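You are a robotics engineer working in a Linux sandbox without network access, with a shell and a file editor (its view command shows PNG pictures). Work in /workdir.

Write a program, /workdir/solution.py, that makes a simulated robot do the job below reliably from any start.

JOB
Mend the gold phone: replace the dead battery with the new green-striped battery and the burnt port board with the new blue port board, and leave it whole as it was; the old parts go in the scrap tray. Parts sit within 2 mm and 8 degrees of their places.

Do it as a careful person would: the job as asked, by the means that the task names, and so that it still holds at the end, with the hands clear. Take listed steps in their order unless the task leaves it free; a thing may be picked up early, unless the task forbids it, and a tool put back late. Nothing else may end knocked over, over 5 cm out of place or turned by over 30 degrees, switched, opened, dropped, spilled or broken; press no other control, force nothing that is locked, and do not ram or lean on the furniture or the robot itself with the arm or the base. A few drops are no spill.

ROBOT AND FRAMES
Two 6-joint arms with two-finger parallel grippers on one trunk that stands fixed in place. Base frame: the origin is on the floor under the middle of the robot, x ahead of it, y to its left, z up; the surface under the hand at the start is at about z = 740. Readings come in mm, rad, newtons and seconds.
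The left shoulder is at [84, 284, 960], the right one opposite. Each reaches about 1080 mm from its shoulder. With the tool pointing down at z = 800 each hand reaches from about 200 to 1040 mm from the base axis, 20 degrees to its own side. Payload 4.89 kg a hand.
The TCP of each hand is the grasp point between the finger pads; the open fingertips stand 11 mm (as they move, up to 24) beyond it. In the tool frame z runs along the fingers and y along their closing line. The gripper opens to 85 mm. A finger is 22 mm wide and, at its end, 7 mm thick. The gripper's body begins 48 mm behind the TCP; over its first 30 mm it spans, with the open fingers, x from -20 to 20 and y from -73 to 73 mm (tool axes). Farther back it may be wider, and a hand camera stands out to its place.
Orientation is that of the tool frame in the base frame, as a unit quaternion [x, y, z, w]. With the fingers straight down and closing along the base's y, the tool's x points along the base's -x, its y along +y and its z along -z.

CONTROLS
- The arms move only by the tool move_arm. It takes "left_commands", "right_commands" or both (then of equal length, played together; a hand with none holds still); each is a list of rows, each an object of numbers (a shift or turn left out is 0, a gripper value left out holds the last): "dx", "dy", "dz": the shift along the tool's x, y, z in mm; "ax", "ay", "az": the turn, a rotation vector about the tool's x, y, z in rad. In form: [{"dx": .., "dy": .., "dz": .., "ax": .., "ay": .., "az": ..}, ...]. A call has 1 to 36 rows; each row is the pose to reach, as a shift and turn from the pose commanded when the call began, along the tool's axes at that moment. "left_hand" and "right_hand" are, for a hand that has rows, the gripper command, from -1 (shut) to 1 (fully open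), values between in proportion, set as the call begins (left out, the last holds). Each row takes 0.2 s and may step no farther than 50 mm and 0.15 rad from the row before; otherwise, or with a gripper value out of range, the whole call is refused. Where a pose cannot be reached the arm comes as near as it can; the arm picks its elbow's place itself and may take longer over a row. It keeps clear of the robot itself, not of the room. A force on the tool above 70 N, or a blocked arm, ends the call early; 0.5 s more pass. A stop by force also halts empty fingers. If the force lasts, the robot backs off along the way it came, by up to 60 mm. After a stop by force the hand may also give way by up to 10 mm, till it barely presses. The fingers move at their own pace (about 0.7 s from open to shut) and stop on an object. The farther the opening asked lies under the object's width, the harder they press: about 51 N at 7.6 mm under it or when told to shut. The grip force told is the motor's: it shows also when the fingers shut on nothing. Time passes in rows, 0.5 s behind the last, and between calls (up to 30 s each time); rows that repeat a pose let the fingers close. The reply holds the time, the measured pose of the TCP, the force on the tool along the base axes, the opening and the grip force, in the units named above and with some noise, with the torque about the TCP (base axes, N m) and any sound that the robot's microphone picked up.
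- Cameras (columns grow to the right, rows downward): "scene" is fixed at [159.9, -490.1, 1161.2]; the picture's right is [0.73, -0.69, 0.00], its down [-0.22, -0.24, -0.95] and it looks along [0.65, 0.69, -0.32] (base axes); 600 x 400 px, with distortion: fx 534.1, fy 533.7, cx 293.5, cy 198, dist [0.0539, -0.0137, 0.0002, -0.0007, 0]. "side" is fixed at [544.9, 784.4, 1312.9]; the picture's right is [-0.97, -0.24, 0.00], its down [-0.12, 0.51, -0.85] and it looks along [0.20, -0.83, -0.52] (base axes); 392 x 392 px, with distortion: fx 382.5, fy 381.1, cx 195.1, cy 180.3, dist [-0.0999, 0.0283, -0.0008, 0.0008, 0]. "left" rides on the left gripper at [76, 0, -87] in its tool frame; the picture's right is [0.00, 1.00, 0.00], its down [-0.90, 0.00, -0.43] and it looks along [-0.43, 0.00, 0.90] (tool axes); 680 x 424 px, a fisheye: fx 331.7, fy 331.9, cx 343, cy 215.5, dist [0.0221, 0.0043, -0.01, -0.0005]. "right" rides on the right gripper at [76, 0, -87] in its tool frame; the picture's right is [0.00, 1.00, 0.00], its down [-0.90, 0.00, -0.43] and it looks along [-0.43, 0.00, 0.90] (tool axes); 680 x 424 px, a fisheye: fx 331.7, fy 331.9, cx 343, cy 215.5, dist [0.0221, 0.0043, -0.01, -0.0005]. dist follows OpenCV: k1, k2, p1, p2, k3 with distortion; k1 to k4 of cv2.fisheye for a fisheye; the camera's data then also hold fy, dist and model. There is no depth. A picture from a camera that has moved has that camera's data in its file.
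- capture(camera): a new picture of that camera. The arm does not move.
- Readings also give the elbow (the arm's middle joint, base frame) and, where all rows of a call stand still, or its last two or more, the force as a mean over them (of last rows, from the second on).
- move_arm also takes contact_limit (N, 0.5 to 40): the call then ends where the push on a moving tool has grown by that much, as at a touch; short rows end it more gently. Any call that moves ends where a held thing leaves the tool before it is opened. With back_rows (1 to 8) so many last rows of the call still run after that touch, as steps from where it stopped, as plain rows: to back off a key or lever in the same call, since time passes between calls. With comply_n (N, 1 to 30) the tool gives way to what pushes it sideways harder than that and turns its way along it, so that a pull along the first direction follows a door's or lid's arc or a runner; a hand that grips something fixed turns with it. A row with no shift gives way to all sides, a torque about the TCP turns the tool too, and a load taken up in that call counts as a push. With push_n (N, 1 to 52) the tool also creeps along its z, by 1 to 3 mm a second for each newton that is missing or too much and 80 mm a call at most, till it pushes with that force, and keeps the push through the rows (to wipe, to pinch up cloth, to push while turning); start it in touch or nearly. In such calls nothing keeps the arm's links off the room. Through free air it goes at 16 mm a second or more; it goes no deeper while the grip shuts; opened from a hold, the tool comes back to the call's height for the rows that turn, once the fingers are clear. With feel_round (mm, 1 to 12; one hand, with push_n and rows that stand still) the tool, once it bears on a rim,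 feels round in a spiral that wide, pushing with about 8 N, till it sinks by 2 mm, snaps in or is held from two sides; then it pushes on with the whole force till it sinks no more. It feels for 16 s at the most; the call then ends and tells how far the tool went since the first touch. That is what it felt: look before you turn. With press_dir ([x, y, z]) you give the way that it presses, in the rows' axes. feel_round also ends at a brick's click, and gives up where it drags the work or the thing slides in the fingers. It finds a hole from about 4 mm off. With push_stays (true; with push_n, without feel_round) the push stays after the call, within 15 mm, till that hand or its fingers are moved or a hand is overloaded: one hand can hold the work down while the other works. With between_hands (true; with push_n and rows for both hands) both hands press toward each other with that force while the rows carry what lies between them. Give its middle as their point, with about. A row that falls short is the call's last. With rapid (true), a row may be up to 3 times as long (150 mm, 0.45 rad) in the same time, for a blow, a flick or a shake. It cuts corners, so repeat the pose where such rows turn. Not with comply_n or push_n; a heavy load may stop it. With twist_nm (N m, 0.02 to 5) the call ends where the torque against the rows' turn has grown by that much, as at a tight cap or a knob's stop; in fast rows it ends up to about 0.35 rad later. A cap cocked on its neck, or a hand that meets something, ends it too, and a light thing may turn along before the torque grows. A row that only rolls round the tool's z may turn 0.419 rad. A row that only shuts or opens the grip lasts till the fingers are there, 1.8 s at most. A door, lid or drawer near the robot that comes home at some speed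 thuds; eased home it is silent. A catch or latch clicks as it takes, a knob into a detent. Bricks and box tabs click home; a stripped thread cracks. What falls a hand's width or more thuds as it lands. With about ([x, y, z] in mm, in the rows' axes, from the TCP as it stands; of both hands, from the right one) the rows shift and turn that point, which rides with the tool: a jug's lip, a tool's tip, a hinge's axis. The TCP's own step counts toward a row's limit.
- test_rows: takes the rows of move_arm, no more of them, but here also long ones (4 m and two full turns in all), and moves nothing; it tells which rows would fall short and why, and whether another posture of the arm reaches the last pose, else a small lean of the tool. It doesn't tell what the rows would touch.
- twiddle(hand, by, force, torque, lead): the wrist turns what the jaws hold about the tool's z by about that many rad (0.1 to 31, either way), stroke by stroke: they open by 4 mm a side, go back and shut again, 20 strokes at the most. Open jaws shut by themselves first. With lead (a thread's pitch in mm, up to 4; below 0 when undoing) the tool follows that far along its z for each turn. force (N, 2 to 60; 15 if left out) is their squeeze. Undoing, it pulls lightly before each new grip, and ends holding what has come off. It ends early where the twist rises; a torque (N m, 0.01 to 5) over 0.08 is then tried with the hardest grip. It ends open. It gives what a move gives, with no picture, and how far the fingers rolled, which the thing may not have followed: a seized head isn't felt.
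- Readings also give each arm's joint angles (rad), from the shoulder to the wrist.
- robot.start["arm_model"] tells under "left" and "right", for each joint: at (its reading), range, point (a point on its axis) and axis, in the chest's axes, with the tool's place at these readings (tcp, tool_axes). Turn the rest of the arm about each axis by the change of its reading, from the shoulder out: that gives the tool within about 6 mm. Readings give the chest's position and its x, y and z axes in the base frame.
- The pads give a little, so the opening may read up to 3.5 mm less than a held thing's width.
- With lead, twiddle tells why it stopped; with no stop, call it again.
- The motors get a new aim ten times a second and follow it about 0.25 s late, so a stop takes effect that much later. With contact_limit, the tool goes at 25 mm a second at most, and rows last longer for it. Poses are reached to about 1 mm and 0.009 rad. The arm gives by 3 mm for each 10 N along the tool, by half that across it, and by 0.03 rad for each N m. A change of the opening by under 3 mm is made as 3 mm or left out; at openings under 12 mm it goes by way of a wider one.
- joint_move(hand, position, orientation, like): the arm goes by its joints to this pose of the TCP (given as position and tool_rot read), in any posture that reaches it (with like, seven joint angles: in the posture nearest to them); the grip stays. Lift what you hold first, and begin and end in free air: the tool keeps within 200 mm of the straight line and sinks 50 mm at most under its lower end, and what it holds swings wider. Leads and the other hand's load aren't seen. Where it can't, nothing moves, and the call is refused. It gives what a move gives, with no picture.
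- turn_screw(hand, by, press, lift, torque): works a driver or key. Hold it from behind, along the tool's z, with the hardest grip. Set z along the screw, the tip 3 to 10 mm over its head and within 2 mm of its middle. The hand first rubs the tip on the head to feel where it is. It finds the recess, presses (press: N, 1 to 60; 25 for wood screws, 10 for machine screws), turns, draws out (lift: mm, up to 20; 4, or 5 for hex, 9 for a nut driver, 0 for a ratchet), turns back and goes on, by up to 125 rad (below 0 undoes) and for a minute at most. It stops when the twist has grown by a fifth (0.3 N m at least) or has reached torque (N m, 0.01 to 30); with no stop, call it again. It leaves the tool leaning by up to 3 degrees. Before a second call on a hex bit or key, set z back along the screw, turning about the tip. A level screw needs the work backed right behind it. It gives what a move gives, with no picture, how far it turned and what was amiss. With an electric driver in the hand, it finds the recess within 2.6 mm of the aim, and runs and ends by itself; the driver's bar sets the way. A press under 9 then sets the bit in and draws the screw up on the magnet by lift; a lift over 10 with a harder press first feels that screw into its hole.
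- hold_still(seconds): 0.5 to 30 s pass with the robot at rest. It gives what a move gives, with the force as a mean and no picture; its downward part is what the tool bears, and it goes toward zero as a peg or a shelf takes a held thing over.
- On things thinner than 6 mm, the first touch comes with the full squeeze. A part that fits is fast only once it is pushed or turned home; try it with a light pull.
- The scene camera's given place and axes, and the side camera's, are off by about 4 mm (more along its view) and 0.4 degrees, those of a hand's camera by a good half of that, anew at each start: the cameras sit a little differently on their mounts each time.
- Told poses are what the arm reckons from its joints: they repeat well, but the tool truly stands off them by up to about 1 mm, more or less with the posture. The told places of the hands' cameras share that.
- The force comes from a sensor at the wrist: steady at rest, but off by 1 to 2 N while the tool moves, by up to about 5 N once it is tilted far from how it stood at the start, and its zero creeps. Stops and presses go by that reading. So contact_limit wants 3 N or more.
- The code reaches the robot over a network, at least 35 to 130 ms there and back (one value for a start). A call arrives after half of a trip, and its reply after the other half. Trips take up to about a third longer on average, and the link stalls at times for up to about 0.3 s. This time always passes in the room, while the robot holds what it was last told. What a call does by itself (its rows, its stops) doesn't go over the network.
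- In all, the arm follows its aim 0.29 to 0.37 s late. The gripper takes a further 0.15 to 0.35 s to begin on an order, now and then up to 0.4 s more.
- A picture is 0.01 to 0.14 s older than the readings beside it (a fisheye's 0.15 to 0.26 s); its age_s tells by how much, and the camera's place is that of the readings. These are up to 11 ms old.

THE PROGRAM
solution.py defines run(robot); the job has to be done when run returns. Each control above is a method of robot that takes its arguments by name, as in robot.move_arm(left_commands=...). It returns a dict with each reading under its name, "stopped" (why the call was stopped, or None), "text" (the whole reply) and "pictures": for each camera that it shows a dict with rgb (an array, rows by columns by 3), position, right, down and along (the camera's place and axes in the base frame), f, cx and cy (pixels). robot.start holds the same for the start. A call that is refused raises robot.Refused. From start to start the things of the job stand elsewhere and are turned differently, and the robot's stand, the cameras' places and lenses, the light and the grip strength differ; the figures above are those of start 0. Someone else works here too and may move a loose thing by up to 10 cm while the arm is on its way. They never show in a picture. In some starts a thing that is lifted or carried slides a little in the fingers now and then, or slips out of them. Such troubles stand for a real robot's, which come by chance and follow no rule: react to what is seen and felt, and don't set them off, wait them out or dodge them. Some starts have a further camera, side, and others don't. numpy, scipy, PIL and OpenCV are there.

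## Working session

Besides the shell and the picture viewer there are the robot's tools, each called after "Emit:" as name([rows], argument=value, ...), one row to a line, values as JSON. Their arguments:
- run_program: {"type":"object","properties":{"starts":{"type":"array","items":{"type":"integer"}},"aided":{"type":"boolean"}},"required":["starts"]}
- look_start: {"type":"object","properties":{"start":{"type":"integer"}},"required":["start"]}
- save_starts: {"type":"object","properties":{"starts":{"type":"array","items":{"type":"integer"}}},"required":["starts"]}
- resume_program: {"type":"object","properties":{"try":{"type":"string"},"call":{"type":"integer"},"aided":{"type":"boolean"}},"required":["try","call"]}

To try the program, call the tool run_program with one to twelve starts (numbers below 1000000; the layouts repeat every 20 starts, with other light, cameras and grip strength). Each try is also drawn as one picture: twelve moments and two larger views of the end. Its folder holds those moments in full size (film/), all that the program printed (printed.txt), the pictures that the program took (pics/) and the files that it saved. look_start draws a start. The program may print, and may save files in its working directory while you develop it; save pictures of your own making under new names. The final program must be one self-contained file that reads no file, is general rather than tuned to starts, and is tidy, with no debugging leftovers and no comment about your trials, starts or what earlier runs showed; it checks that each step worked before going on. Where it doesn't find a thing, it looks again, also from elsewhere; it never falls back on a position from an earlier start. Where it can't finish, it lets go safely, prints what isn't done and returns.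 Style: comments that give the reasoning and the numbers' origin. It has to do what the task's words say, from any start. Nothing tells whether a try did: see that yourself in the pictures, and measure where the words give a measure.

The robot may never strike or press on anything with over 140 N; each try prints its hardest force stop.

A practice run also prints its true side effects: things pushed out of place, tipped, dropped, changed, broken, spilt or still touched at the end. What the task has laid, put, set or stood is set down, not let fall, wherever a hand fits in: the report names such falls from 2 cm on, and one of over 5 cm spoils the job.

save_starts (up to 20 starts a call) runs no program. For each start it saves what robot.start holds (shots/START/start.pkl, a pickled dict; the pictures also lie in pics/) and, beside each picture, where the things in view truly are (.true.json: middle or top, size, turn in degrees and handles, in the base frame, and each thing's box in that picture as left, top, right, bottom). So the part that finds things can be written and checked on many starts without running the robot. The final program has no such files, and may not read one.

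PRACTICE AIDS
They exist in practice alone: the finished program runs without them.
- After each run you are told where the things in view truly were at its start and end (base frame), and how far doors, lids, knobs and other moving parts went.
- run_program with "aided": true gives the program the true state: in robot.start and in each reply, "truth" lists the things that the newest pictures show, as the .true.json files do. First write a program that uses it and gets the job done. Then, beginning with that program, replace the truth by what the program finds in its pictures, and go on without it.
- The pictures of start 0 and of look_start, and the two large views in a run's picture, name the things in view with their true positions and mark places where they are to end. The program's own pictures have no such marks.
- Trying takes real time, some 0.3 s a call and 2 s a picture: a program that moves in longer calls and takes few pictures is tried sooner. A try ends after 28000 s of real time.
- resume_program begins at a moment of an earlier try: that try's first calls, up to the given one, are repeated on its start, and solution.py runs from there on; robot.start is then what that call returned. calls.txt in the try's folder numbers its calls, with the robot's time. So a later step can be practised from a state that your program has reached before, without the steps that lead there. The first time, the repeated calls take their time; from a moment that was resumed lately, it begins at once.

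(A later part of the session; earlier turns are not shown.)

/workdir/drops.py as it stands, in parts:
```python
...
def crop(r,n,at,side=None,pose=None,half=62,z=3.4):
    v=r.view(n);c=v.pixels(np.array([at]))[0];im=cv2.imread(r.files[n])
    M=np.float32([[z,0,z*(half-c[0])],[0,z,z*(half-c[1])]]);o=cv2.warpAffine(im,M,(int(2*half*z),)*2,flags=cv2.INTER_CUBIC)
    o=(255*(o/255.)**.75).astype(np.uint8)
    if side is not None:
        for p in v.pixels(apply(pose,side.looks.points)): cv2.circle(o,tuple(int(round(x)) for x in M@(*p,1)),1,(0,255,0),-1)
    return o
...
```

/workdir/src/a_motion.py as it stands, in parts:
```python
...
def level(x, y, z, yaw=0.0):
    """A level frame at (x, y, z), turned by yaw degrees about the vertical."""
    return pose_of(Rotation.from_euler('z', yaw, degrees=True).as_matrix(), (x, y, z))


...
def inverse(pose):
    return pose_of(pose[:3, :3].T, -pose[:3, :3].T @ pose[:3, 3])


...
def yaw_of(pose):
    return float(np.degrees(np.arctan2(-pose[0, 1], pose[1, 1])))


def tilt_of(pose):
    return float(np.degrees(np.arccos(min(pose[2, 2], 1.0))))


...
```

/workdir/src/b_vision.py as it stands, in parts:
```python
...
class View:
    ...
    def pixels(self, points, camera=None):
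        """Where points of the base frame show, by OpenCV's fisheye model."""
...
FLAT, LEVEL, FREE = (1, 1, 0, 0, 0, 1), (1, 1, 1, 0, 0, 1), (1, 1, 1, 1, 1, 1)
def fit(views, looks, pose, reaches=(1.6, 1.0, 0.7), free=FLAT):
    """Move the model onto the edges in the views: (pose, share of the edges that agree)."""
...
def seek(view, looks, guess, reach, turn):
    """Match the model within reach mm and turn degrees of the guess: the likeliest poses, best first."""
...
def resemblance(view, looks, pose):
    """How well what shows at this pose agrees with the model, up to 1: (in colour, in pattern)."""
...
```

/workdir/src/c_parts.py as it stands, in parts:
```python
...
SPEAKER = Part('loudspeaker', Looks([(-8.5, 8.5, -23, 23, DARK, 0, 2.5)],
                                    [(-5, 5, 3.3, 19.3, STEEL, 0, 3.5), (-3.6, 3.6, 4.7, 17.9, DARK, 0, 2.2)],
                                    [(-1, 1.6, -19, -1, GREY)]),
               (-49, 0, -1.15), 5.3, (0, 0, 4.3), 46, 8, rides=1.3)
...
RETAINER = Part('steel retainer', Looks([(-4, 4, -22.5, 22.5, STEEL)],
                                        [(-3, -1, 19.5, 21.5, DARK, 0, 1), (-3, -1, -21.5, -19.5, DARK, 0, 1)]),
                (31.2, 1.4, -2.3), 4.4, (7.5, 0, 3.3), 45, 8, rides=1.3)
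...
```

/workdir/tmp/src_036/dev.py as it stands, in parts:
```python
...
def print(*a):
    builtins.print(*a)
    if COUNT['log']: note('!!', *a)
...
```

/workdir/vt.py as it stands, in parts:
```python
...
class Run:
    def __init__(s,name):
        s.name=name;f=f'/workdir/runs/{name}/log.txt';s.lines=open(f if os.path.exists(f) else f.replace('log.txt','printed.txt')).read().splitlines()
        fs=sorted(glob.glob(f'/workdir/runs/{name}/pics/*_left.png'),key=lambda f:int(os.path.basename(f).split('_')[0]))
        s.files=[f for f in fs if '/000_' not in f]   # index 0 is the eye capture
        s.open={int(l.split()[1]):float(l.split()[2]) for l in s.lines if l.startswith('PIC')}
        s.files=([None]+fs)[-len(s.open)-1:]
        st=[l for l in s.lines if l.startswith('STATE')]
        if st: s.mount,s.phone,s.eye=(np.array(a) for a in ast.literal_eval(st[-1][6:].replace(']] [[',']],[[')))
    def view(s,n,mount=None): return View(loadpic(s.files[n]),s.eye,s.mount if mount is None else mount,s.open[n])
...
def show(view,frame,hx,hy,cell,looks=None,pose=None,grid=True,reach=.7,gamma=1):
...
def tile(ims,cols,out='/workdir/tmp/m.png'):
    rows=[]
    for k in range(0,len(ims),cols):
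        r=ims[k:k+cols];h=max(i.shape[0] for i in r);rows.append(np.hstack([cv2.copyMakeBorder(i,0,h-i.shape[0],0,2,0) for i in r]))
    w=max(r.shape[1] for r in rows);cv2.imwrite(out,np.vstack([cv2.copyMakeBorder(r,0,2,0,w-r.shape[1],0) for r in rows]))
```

View /workdir/tmp/m.png

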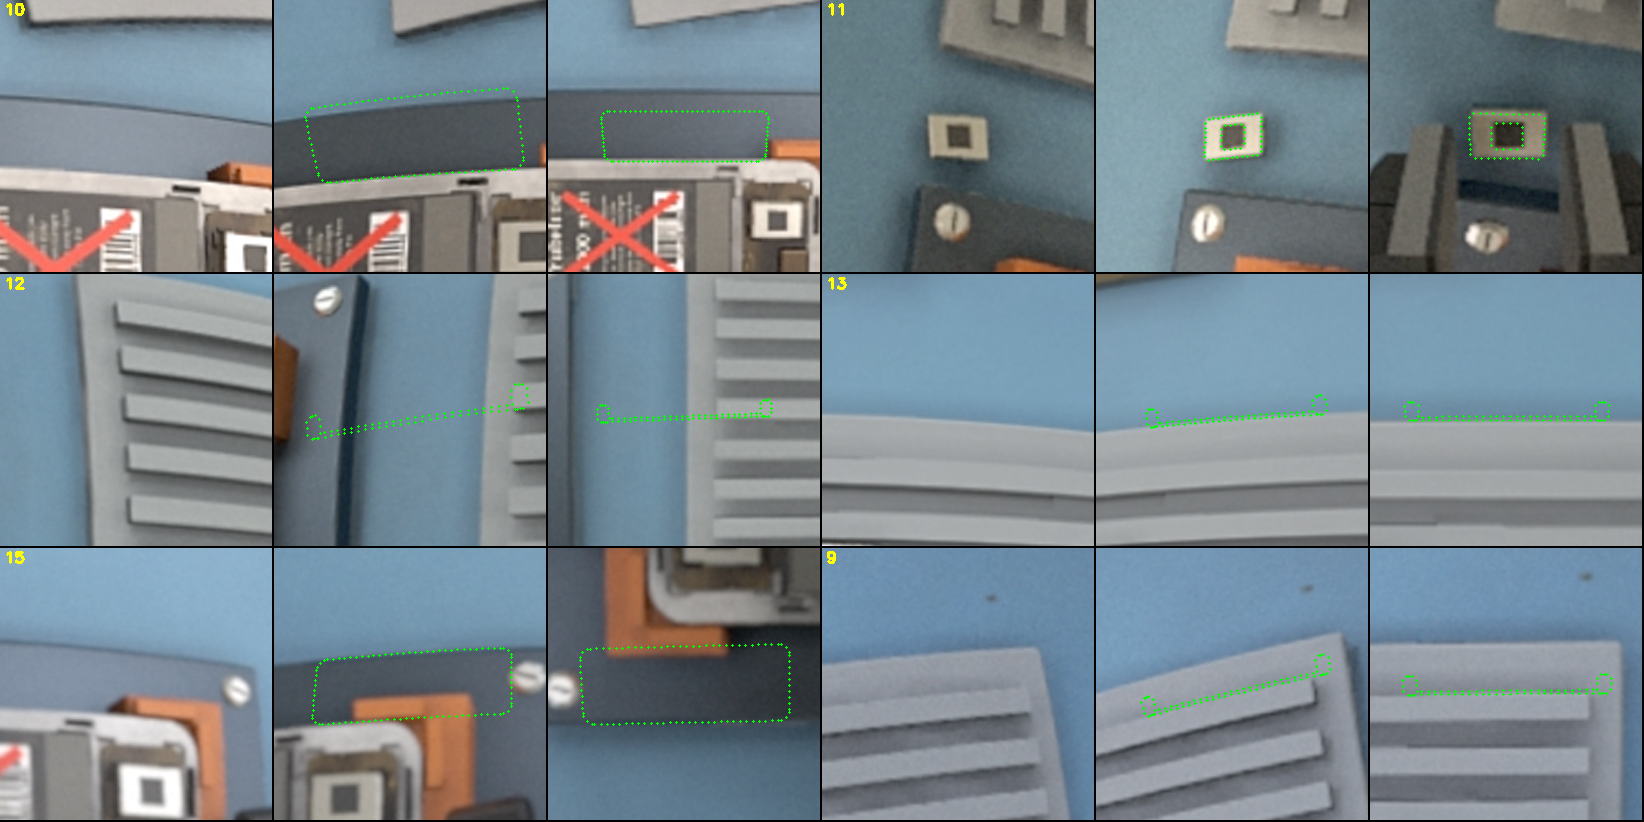

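```bash
cd /workdir && sed -i "s|        s.files=(\[None\]+fs)\[-len(s.open)-1:\]|        fs=fs[:len(fs)-sum(l.startswith('TRUTH') for l in s.lines)];s.files=([None]+fs)[-len(s.open)-1:]|" vt.py; grep -v -E "^   cand|^PIC|^POSE|^find|tilted" runs/038_start11/log.txt | awk '/DROP buzzer/{p=1} p' | grep -E "hold|lower|felt" | cut -c1-150 | head -20; grep -E "TRUTH" runs/038_start*/log.txt | cut -c1-420; grep -B14 "green-striped battery was not" runs/038_start12/log.txt | grep -E "tilted|hold"
```

```text
hold (0, -3.5, 3.1) -90 tilt 0.0
felt buzzer motor [655.49 309.46 744.5 ] over table seat -24.3 over bench 3.8
   lower [ 0.23 -0.05  7.04] [0.07 0.09 0.16] [0.6 0.3 0.5]
hold (0, 0, 3.1) 0 tilt 0.0
felt buzzer motor [655.4 309.5 744.5] over table seat -27.5 over bench 3.8
   lower [-0.33  0.06  7.1 ] [-0.12  0.1   0.16] [ 0.4 -0.1  0.2]
hold (0, 9, 3.1) -90 tilt 0.0
felt buzzer motor [655.69 309.43 744.5 ] over table seat -27.5 over bench 3.8
   lower [ 0.84 -0.2   4.84] [-0.09  0.07  0.05] [ 0.   0.3 -0.4]
hold (-10, 0, 3.1) 0 tilt 0.0
felt buzzer motor [655.73 309.52 744.5 ] over table seat -27.5 over bench 3.8
   lower [-0.08 -0.43  7.2 ] [-0.09 -0.24  0.12] [0.5 0.3 0.5]
hold (10, 0, 3.1) 0 tilt 0.0
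felt buzzer motor [655.56 309.35 744.5 ] over table seat -27.5 over bench 3.8
   lower [ 0.07 -0.47  7.1 ] [ 0.11  0.12 -0.12] [0.4 0.  0.4]
hold (0, -9, 3.1) -90 tilt 0.0
felt buzzer motor [655.59 309.35 744.5 ] over table seat -27.5 over bench 3.8
   lower [ 0.27 -0.11  7.04] [-0.07 -0.09  0.11] [-0.5  0.   0.1]
hold (0, -3.5, 3.1) -90 tilt 0.0
felt buzzer motor [655.76 309.3  744.5 ] over table seat -24.3 over bench 3.8
runs/038_start10/log.txt:TRUTH loudspeaker [{'name': 'loudspeaker unit', 'centre': [645.0, 122.0, 750.0], 'size': [46.0, 17.0, 6.0], 'yaw': -159.0, 'tilt': 21, 'foot_top_z': [739.0, 762.0]}]
runs/038_start11/log.txt:TRUTH buzzer motor [{'name': 'steel buzzer motor', 'centre': [656.0, 310.0, 742.0], 'size': [10.0, 14.0, 4.0], 'yaw': -80.0, 'tilt': 0, 'foot_top_z': [740.0, 744.0]}]
runs/038_start12/log.txt:TRUTH steel retainer [{'name': 'steel retainer', 'centre': [616.0, 257.0, 742.0], 'size': [45.0, 8.0, 5.0], 'yaw': -60.0, 'tilt': 180, 'foot_top_z': [740.0, 745.0]}]
runs/038_start13/log.txt:TRUTH steel retainer [{'name': 'steel retainer', 'centre': [686.0, 239.0, 748.0], 'size': [45.0, 8.0, 5.0], 'yaw': -90.0, 'tilt': 21, 'foot_top_z': [740.0, 756.0]}]
runs/038_start15/log.txt:TRUTH loudspeaker [{'name': 'loudspeaker unit', 'centre': [658.0, 157.0, 761.0], 'size': [46.0, 17.0, 6.0], 'yaw': -79.0, 'tilt': 153, 'foot_top_z': [748.0, 775.0]}]
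runs/038_start9/log.txt:TRUTH steel retainer [{'name': 'steel retainer', 'centre': [703.0, 241.0, 752.0], 'size': [45.0, 8.0, 5.0], 'yaw': 144.0, 'tilt': 180, 'foot_top_z': [750.0, 755.0]}]
   tilted 2.54 0.82 0 [613.7  14.6 757.8] [ -0.8  -2.9 -34.6] tilt 3.0
   tilted 2.47 0.73 0 [613.9  14.5 757.5] [ -0.7  -1.7 -34.9] tilt 1.9
   tilted 2.47 0.73 0 [613.9  14.5 757.5] [ -0.7  -1.7 -34.9] tilt 1.9
hold (2, 0, 3.7) 0.0 tilt 3.0
```

```bash
cd /workdir && cat > tmp/q.py <<'E'
from drops import *
ims=[]
for name,at,ns in (('038_start10',(645,122,752),(31,32,33,34)),('038_start15',(658,157,762),(31,32,33,34)),('038_start9',(703,241,753),(49,50,51,52)),('038_start13',(686,239,750),(40,41,42,43))):
    r=Run(name)
    for n in ns: ims.append(crop(r,n,at,half=70,z=2.2))
tile(ims,4)
E
PYTHONPATH=.:$PYTHONPATH python tmp/q.py; for s in 10 15; do awk '/DROP loud/{p=1} p' runs/038_start$s/log.txt | grep -v POSE | head -14 | cut -c1-130; done
```

```text
DROP loudspeaker 2 7 [590.2 117.1 799. ]
!! (test) the loudspeaker dropped; trying again
PIC 32 85.2 [601.6 296.8 932.4] 230.2
find loudspeaker
PIC 33 85.2 [632.  116.8 797.4] 233.4
PIC 34 85.2 [632.3 117.8 862. ] 236.3
   cand 0.82 0.98 0.5 [712.2 110.  792.3] -89.9 1
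   cand 0.82 0.98 0.5 [712.2 110.  792.3] 90.1 1
   cand 0.77 0.74 0.5 [692.7  56.5 757.9] -81.4 1
   cand 0.77 0.74 0.5 [692.7  56.5 757.9] 98.6 1
   cand 0.82 0.98 0.5 [711.2 110.  792.2] -89.9 1
   cand 0.82 0.98 0.5 [711.2 110.  792.2] 90.1 1
   cand 0.55 0.42 0.5 [697.2  68.3 770. ] -79.8 1
   cand 0.55 0.42 0.5 [697.2  68.3 770. ] 100.2 1
DROP loudspeaker 2 7 [577.5 147.7 799.3]
!! (test) the loudspeaker dropped; trying again
PIC 31 85.2 [599.8 296.4 932.9] 218.9
find loudspeaker
PIC 32 85.2 [618.7 147.8 797.4] 222.1
PIC 33 85.2 [619.3 147.6 862.3] 224.9
   cand 0.53 0.7 0.5 [615.   33.6 753. ] -147.7 1
   cand 0.53 0.7 0.5 [615.   33.6 753. ] 32.3 1
   cand 0.71 0.59 0.5 [569.8  38.4 759.7] -58.3 1
   cand 0.71 0.59 0.5 [569.8  38.4 759.7] 121.7 1
   cand 0.6 0.18 0.5 [550.7  39.2 772. ] 120.6 1
   cand 0.6 0.18 0.5 [550.7  39.2 772. ] -59.4 1
   cand 0.7 0.82 0.5 [690.9 110.5 771. ] -90.9 1
   cand 0.7 0.82 0.5 [690.9 110.5 771. ] 89.1 1
```

View /workdir/tmp/m.png

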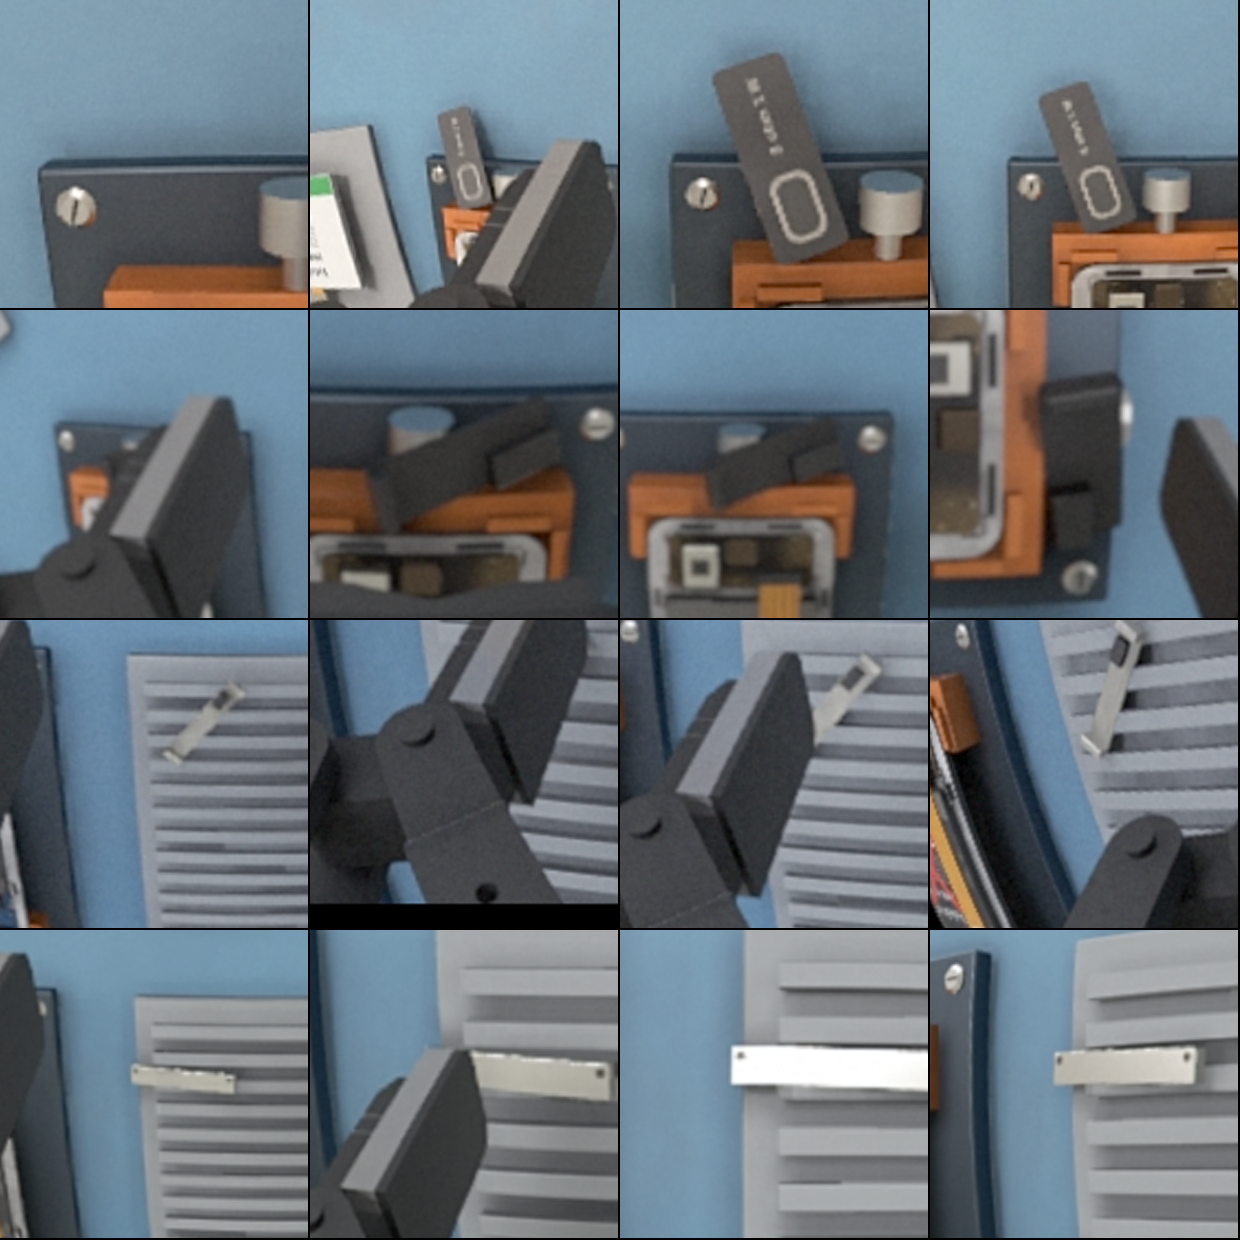

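```bash
cd /workdir && cat > tmp/q.py <<'E'
from drops import *
import vt;vt.note=lambda *a:None
for name,side,at,ns in (('038_start10',SPEAKER,(645,122,753),(33,34)),('038_start15',SPEAKER.sides[1],(658,157,764),(32,33)),('038_start9',RETAINER.sides[1],(703,241,755),(49,52)),('038_start13',RETAINER,(686,239,750),(40,42,43))):
    r=Run(name)
    for n in ns:
        v=r.view(n);print(name,n,np.round(v.camera[:3,3]))
        g=level(at[0]-50,at[1]+30,740+side.thickness+12)
        for i,rough in enumerate(seek(v,side.looks,g,120,180)):
            if np.linalg.norm(v.pixels(rough[None,:3,3])-v.pixels(np.array([at])))<14:
                o=[]
                for fr in (LEVEL,FREE):
                    p,sh=fit([v],side.looks,rough,(3,1.6,1,.7),fr);o.append((round(sh,2),*[round(float(x),2) for x in resemblance(v,side.looks,p)],round(p[2,3]),round(tilt_of(p))))
                print('   rank',i,round(yaw_of(rough)),[round(float(x),2) for x in resemblance(v,side.looks,rough)],o)
E
PYTHONPATH=.:$PYTHONPATH python tmp/q.py | sed 's/np.float64//g'
```

```text
038_start10 33 [590. 117. 907.]
038_start10 34 [590. 118. 972.]
038_start15 32 [580. 146. 908.]
038_start15 33 [580. 146. 973.]
   rank 10 -155 [0.97, 0.5] [((0.21), 0.97, 0.5, 761, 0), ((0.22), 0.97, 0.5, 761, 3)]
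   rank 11 25 [0.97, 0.5] [((0.21), 0.97, 0.5, 761, 0), ((0.22), 0.97, 0.5, 761, 3)]
038_start9 49 [ 557.  296. 1043.]
038_start9 52 [648. 427. 908.]
038_start13 40 [ 560.  299. 1041.]
   rank 0 171 [0.92, -0.05] [((0.55), 0.94, -0.21, 748, 0), ((0.5), 0.94, -0.2, 752, 6)]
   rank 1 -9 [0.92, 0.09] [((0.83), 0.97, 0.71, 747, 0), ((0.78), 0.97, 0.72, 751, 5)]
038_start13 42 [693. 246. 906.]
038_start13 43 [693. 356. 907.]
```

```bash
cd /workdir && cat > tmp/q.py <<'E'
from drops import *
import vt;vt.note=lambda *a:None
ims=[]
for name,side,at,ns in (('038_start10',SPEAKER,(645,122,753),(33,34)),('038_start9',RETAINER.sides[1],(703,241,755),(49,52)),('038_start13',RETAINER,(686,239,750),(42,43))):
    r=Run(name)
    for n in ns:
        v=r.view(n)
        hits=seek(v,side.looks,level(*at),12,180)
        for rough in hits[:2]:
            p,sh=fit([v],side.looks,rough,(3,1.6,1,.7),LEVEL);print(name,n,np.round(p[:3,3]),round(yaw_of(p)),round(sh,2),resemblance(v,side.looks,p))
        ims.append(show(v,level(*at),35,35,.2,side.looks,hits[0]) if hits else show(v,level(*at),35,35,.2))
        g=level(at[0]-50,at[1]+30,740+side.thickness+12);im=show(v,g,140,140,.8,grid=False)
        for i,h in enumerate(seek(v,side.looks,g,120,180)):
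            q=(inverse(g)@h)[:2,3];cv2.putText(im,str(i),(int(175-q[1]/.8),int(175-q[0]/.8)),0,.5,(0,255,0),1)
        ims.append(im)
tile(ims,4)
E
PYTHONPATH=.:$PYTHONPATH python tmp/q.py | sed 's/np.float..//g'
```

```text
038_start10 33 [643. 123. 761.] -72 0.76 ((0.8538505), (0.8688228560998074))
038_start10 33 [648. 130. 756.] 111 0.24 ((0.49627382), (0.1683443317667653))
038_start10 34 [649. 131. 751.] 99 0.16 ((0.4788873), (0.08729056792793334))
038_start10 34 [647. 123. 752.] -69 0.78 ((0.8663383), (0.8895944411799018))
038_start9 49 [698. 251. 754.] 179 0.37 ((0.7274441), (0.17061324903264838))
038_start9 49 [711. 250. 756.] -172 0.19 ((0.6908572), (0.08375115852949729))
038_start9 52 [692. 246. 755.] 90 0.67 ((0.8819979), (0.00153657435076332))
038_start9 52 [690. 244. 752.] 12 0.12 ((0.7007719), (0.1531990575296755))
038_start13 42 [682. 250. 754.] 178 0.69 ((0.9066181), (0.2640641895849313))
038_start13 42 [682. 250. 754.] -2 0.67 ((0.9043517), (0.21787869893124548))
038_start13 43 [682. 251. 753.] -2 0.78 ((0.8823787), (0.5772541345784523))
038_start13 43 [682. 254. 753.] 178 0.77 ((0.87926), (0.1912231490408451))
```

View /workdir/tmp/m.png

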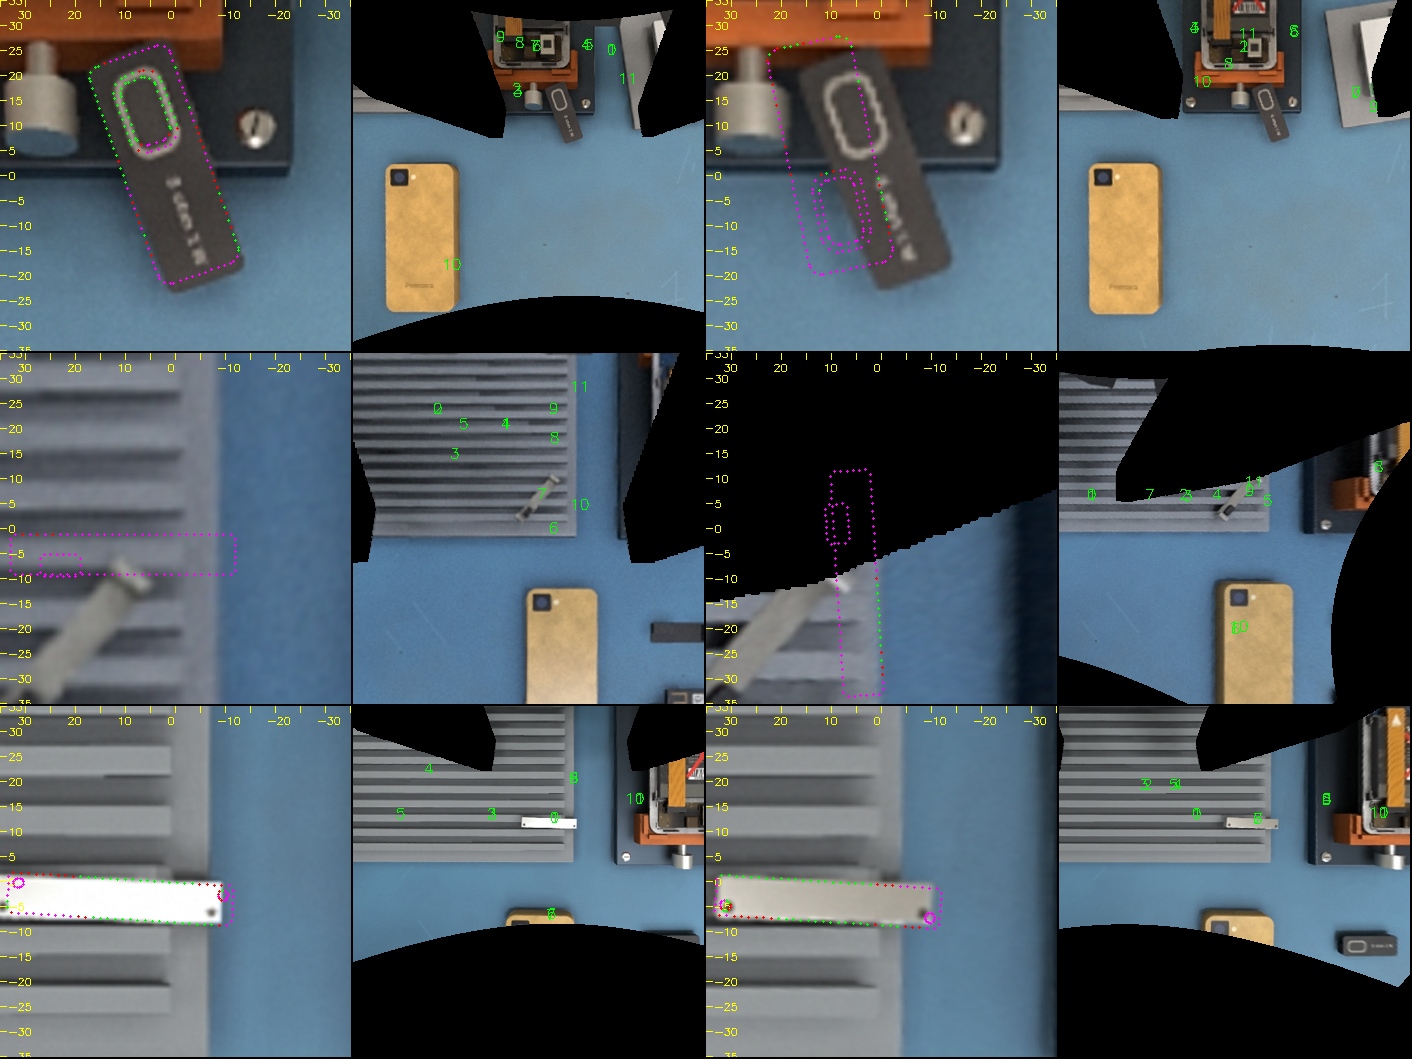

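```bash
cd /workdir && ls && wc -l src/*.py tmp/src_036/*.py && cat build.sh && cat src/a_motion.py
```

```text
base.py
build.sh
cal.py
crop.py
drops.py
ed.py
geo.py
idx.py
ik.py
lg.sh
m1.py
m2.py
m3.py
m4.py
m5.py
m6.py
m7.py
m8.py
m9.py
main.py
mkexp.py
mont.py
n1.py
n10.py
n11.py
n12.py
n13.py
n14.py
n2.py
n3.py
n4.py
n5.py
n6.py
n7.py
n8.py
n9.py
old.py
ortho.py
pics
runs
sc.py
shots
solution.py
src
start0
summ.py
t.py
tmp
tr.py
ver.py
vt.py
   173 src/a_motion.py
   337 src/b_vision.py
    23 src/c_models.py
   137 src/c_parts.py
    19 src/cbase.py
    29 src/chaos.py
    53 src/collect.py
   469 src/d_job.py
    25 src/dev.py
    26 src/exp.py
   165 tmp/src_036/a_motion.py
   314 tmp/src_036/b_vision.py
    23 tmp/src_036/c_models.py
   117 tmp/src_036/c_parts.py
    19 tmp/src_036/cbase.py
    29 tmp/src_036/chaos.py
    53 tmp/src_036/collect.py
   444 tmp/src_036/d_job.py
    25 tmp/src_036/dev.py
    26 tmp/src_036/exp.py
  2506 total
#!/bin/bash
cd /workdir
cat src/a_motion.py src/dev.py src/b_vision.py src/c_parts.py src/d_job.py > solution.py
python -c "import ast;ast.parse(open('solution.py').read())"
from collections import namedtuple

import cv2
import numpy as np
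from scipy.optimize import least_squares
from scipy.spatial.transform import Rotation


class Mishap(Exception):
    """A step did not work this time."""


class Trouble(Exception):
    """A step did not work, and trying again has not helped."""


# ---------------------------------------------------------------- poses (4 x 4, mm)

def pose_of(rotation, position):
    pose = np.eye(4)
    pose[:3, :3], pose[:3, 3] = rotation, position
    return pose


def level(x, y, z, yaw=0.0):
    """A level frame at (x, y, z), turned by yaw degrees about the vertical."""
    return pose_of(Rotation.from_euler('z', yaw, degrees=True).as_matrix(), (x, y, z))


def hand_axes(yaw, pitch=0.0):
    """Fingers down, closing along y; then leant by pitch toward +x and turned by yaw."""
    return Rotation.from_euler('ZY', (yaw, 180.0 - pitch), degrees=True).as_matrix()


def shifted(pose, dx=0.0, dy=0.0, dz=0.0):
    return level(dx, dy, dz) @ pose


def at_height(pose, z):
    return shifted(pose, dz=z - pose[2, 3])


def inverse(pose):
    return pose_of(pose[:3, :3].T, -pose[:3, :3].T @ pose[:3, 3])


def apply(pose, points):
    return np.asarray(points, float) @ pose[:3, :3].T + pose[:3, 3]


def yaw_of(pose):
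    return float(np.degrees(np.arctan2(-pose[0, 1], pose[1, 1])))


def tilt_of(pose):
    return float(np.degrees(np.arccos(min(pose[2, 2], 1.0))))


def levelled(pose):
    return level(*pose[:3, 3], yaw_of(pose))


def wrap(degrees):
    return (degrees + 180.0) % 360.0 - 180.0


def apart(a, b):
    """The level distance between two poses."""
    return float(np.hypot(*(a[:2, 3] - b[:2, 3])))


def alike(a, b, distance, degrees):
    return apart(a, b) < distance and abs(wrap(yaw_of(a) - yaw_of(b))) < degrees


def turn_of(pose):
    return Rotation.from_matrix(pose[:3, :3]).as_rotvec()


def between(a, b, share):
    turn = Rotation.from_rotvec(share * turn_of(inverse(a) @ b)).as_matrix()
    return pose_of(a[:3, :3] @ turn, a[:3, 3] + share * (b[:3, 3] - a[:3, 3]))


def fingertips(opening):
    """How far the fingertips stand beyond the TCP: their linkage swings them out as they shut."""
    return float(np.interp(opening, (0, 10, 20, 35, 48, 58, 70, 85),
                           (23.4, 23.8, 23.7, 22.7, 21.0, 18.8, 15.9, 10.5)))


# ---------------------------------------------------------------- the arm

TOUCH = 'changed by as much as was asked'    # how a reply words a stop by contact_limit


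class Arm:
    """One arm, driven to absolute poses.

    Rows count from the commanded pose, which is not reported. It is tracked in `aim`, and
    drawn toward the measured pose while the hand hangs free, which also works off friction.
    """

    def __init__(self, robot, side):
        self.robot, self.side = robot, side
        self.sounds = []
        self.bias = np.zeros(3)
        self._read(robot.hold_still(seconds=0.5))
        self.aim = self.pose.copy()
        self.foot = np.array(robot.start['arm_model'][side]['point'][0][:2], float)

    def _read(self, reply):
        rotation = Rotation.from_quat(reply[self.side + '_tool_rot']).as_matrix()
        self.pose = pose_of(rotation, reply[self.side + '_position'] - self.bias)
        self.force = np.array(reply[self.side + '_wrist_force'], float)
        self.opening = reply[self.side + '_gripper_width']
        self.sounds += [line for line in reply['text'].splitlines() if line.startswith('heard')]

    @property
    def z(self):
        return self.pose[2, 3]

    def rebase(self, bias):
        """From now on take this much more off the position readings."""
        self.bias = self.bias + bias
        self.pose, self.aim = shifted(self.pose, *-bias), shifted(self.aim, *-bias)

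    def heard(self, word):
        return any(word in line for line in self.sounds)

    def overreach(self, pose):
        """By how many mm the pose is too far out, and the level direction in which."""
        # By the arm model the wrist is 242 mm behind the TCP and gets 895 mm from the first axis.
        way = apply(pose, (0, 0, -242))[:2] - self.foot
        distance = np.linalg.norm(way)
        return distance - 875.0, way / distance

    def move(self, *goals, step=40.0, rest=0, opening=None, heed=0.4, **limits):
        """Go through the goals in straight lines; the reason if the call was stopped, else None.

        `heed` is the share of the remaining error that the next move makes up for; 0 in contact.
        """
        path, last = [], self.aim
        for goal in goals:
            way = inverse(last) @ goal
            rows = int(np.ceil(max(np.linalg.norm(way[:3, 3]) / step,
                                   np.linalg.norm(turn_of(way)) / 0.14, 1e-6)))
            path += [between(last, goal, (i + 1) / rows) for i in range(rows)]
            last = goal
        path += [last] * rest
        if opening is not None:
            limits[self.side + '_hand'] = float(np.clip(opening / 42.5 - 1.0, -1.0, 1.0))
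        for first in range(0, len(path), 36):
            leg = path[first:first + 36]
            rows = [dict(zip(('dx', 'dy', 'dz', 'ax', 'ay', 'az'),
                             map(float, (*way[:3, 3], *turn_of(way)))))
                    for way in (inverse(self.aim) @ pose for pose in leg)]
            reply = self.robot.move_arm(**{self.side + '_commands': rows}, **limits)
            self._read(reply)
            trace(self, reply, leg, limits)  # DEV
            if TOUCH in (reply['stopped'] or ''):
                # The commanded pose stays on its line, as far along as the tool got.
                line = leg[-1][:3, 3] - self.aim[:3, 3]
                share = (self.pose[:3, 3] - self.aim[:3, 3]) @ line / max(line @ line, 1e-9)
                self.aim = between(self.aim, leg[-1], np.clip(share, 0.0, 1.0))
                return TOUCH
            if reply['stopped'] or 'out of reach' in reply['text']:
                self.aim = self.pose.copy()
                return reply['stopped'] or 'out of reach'
            self.aim = between(leg[-1], self.pose, heed)
        return None

    def set_opening(self, opening):
        return self.move(self.aim, opening=opening, rest=2, heed=0.0)
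```

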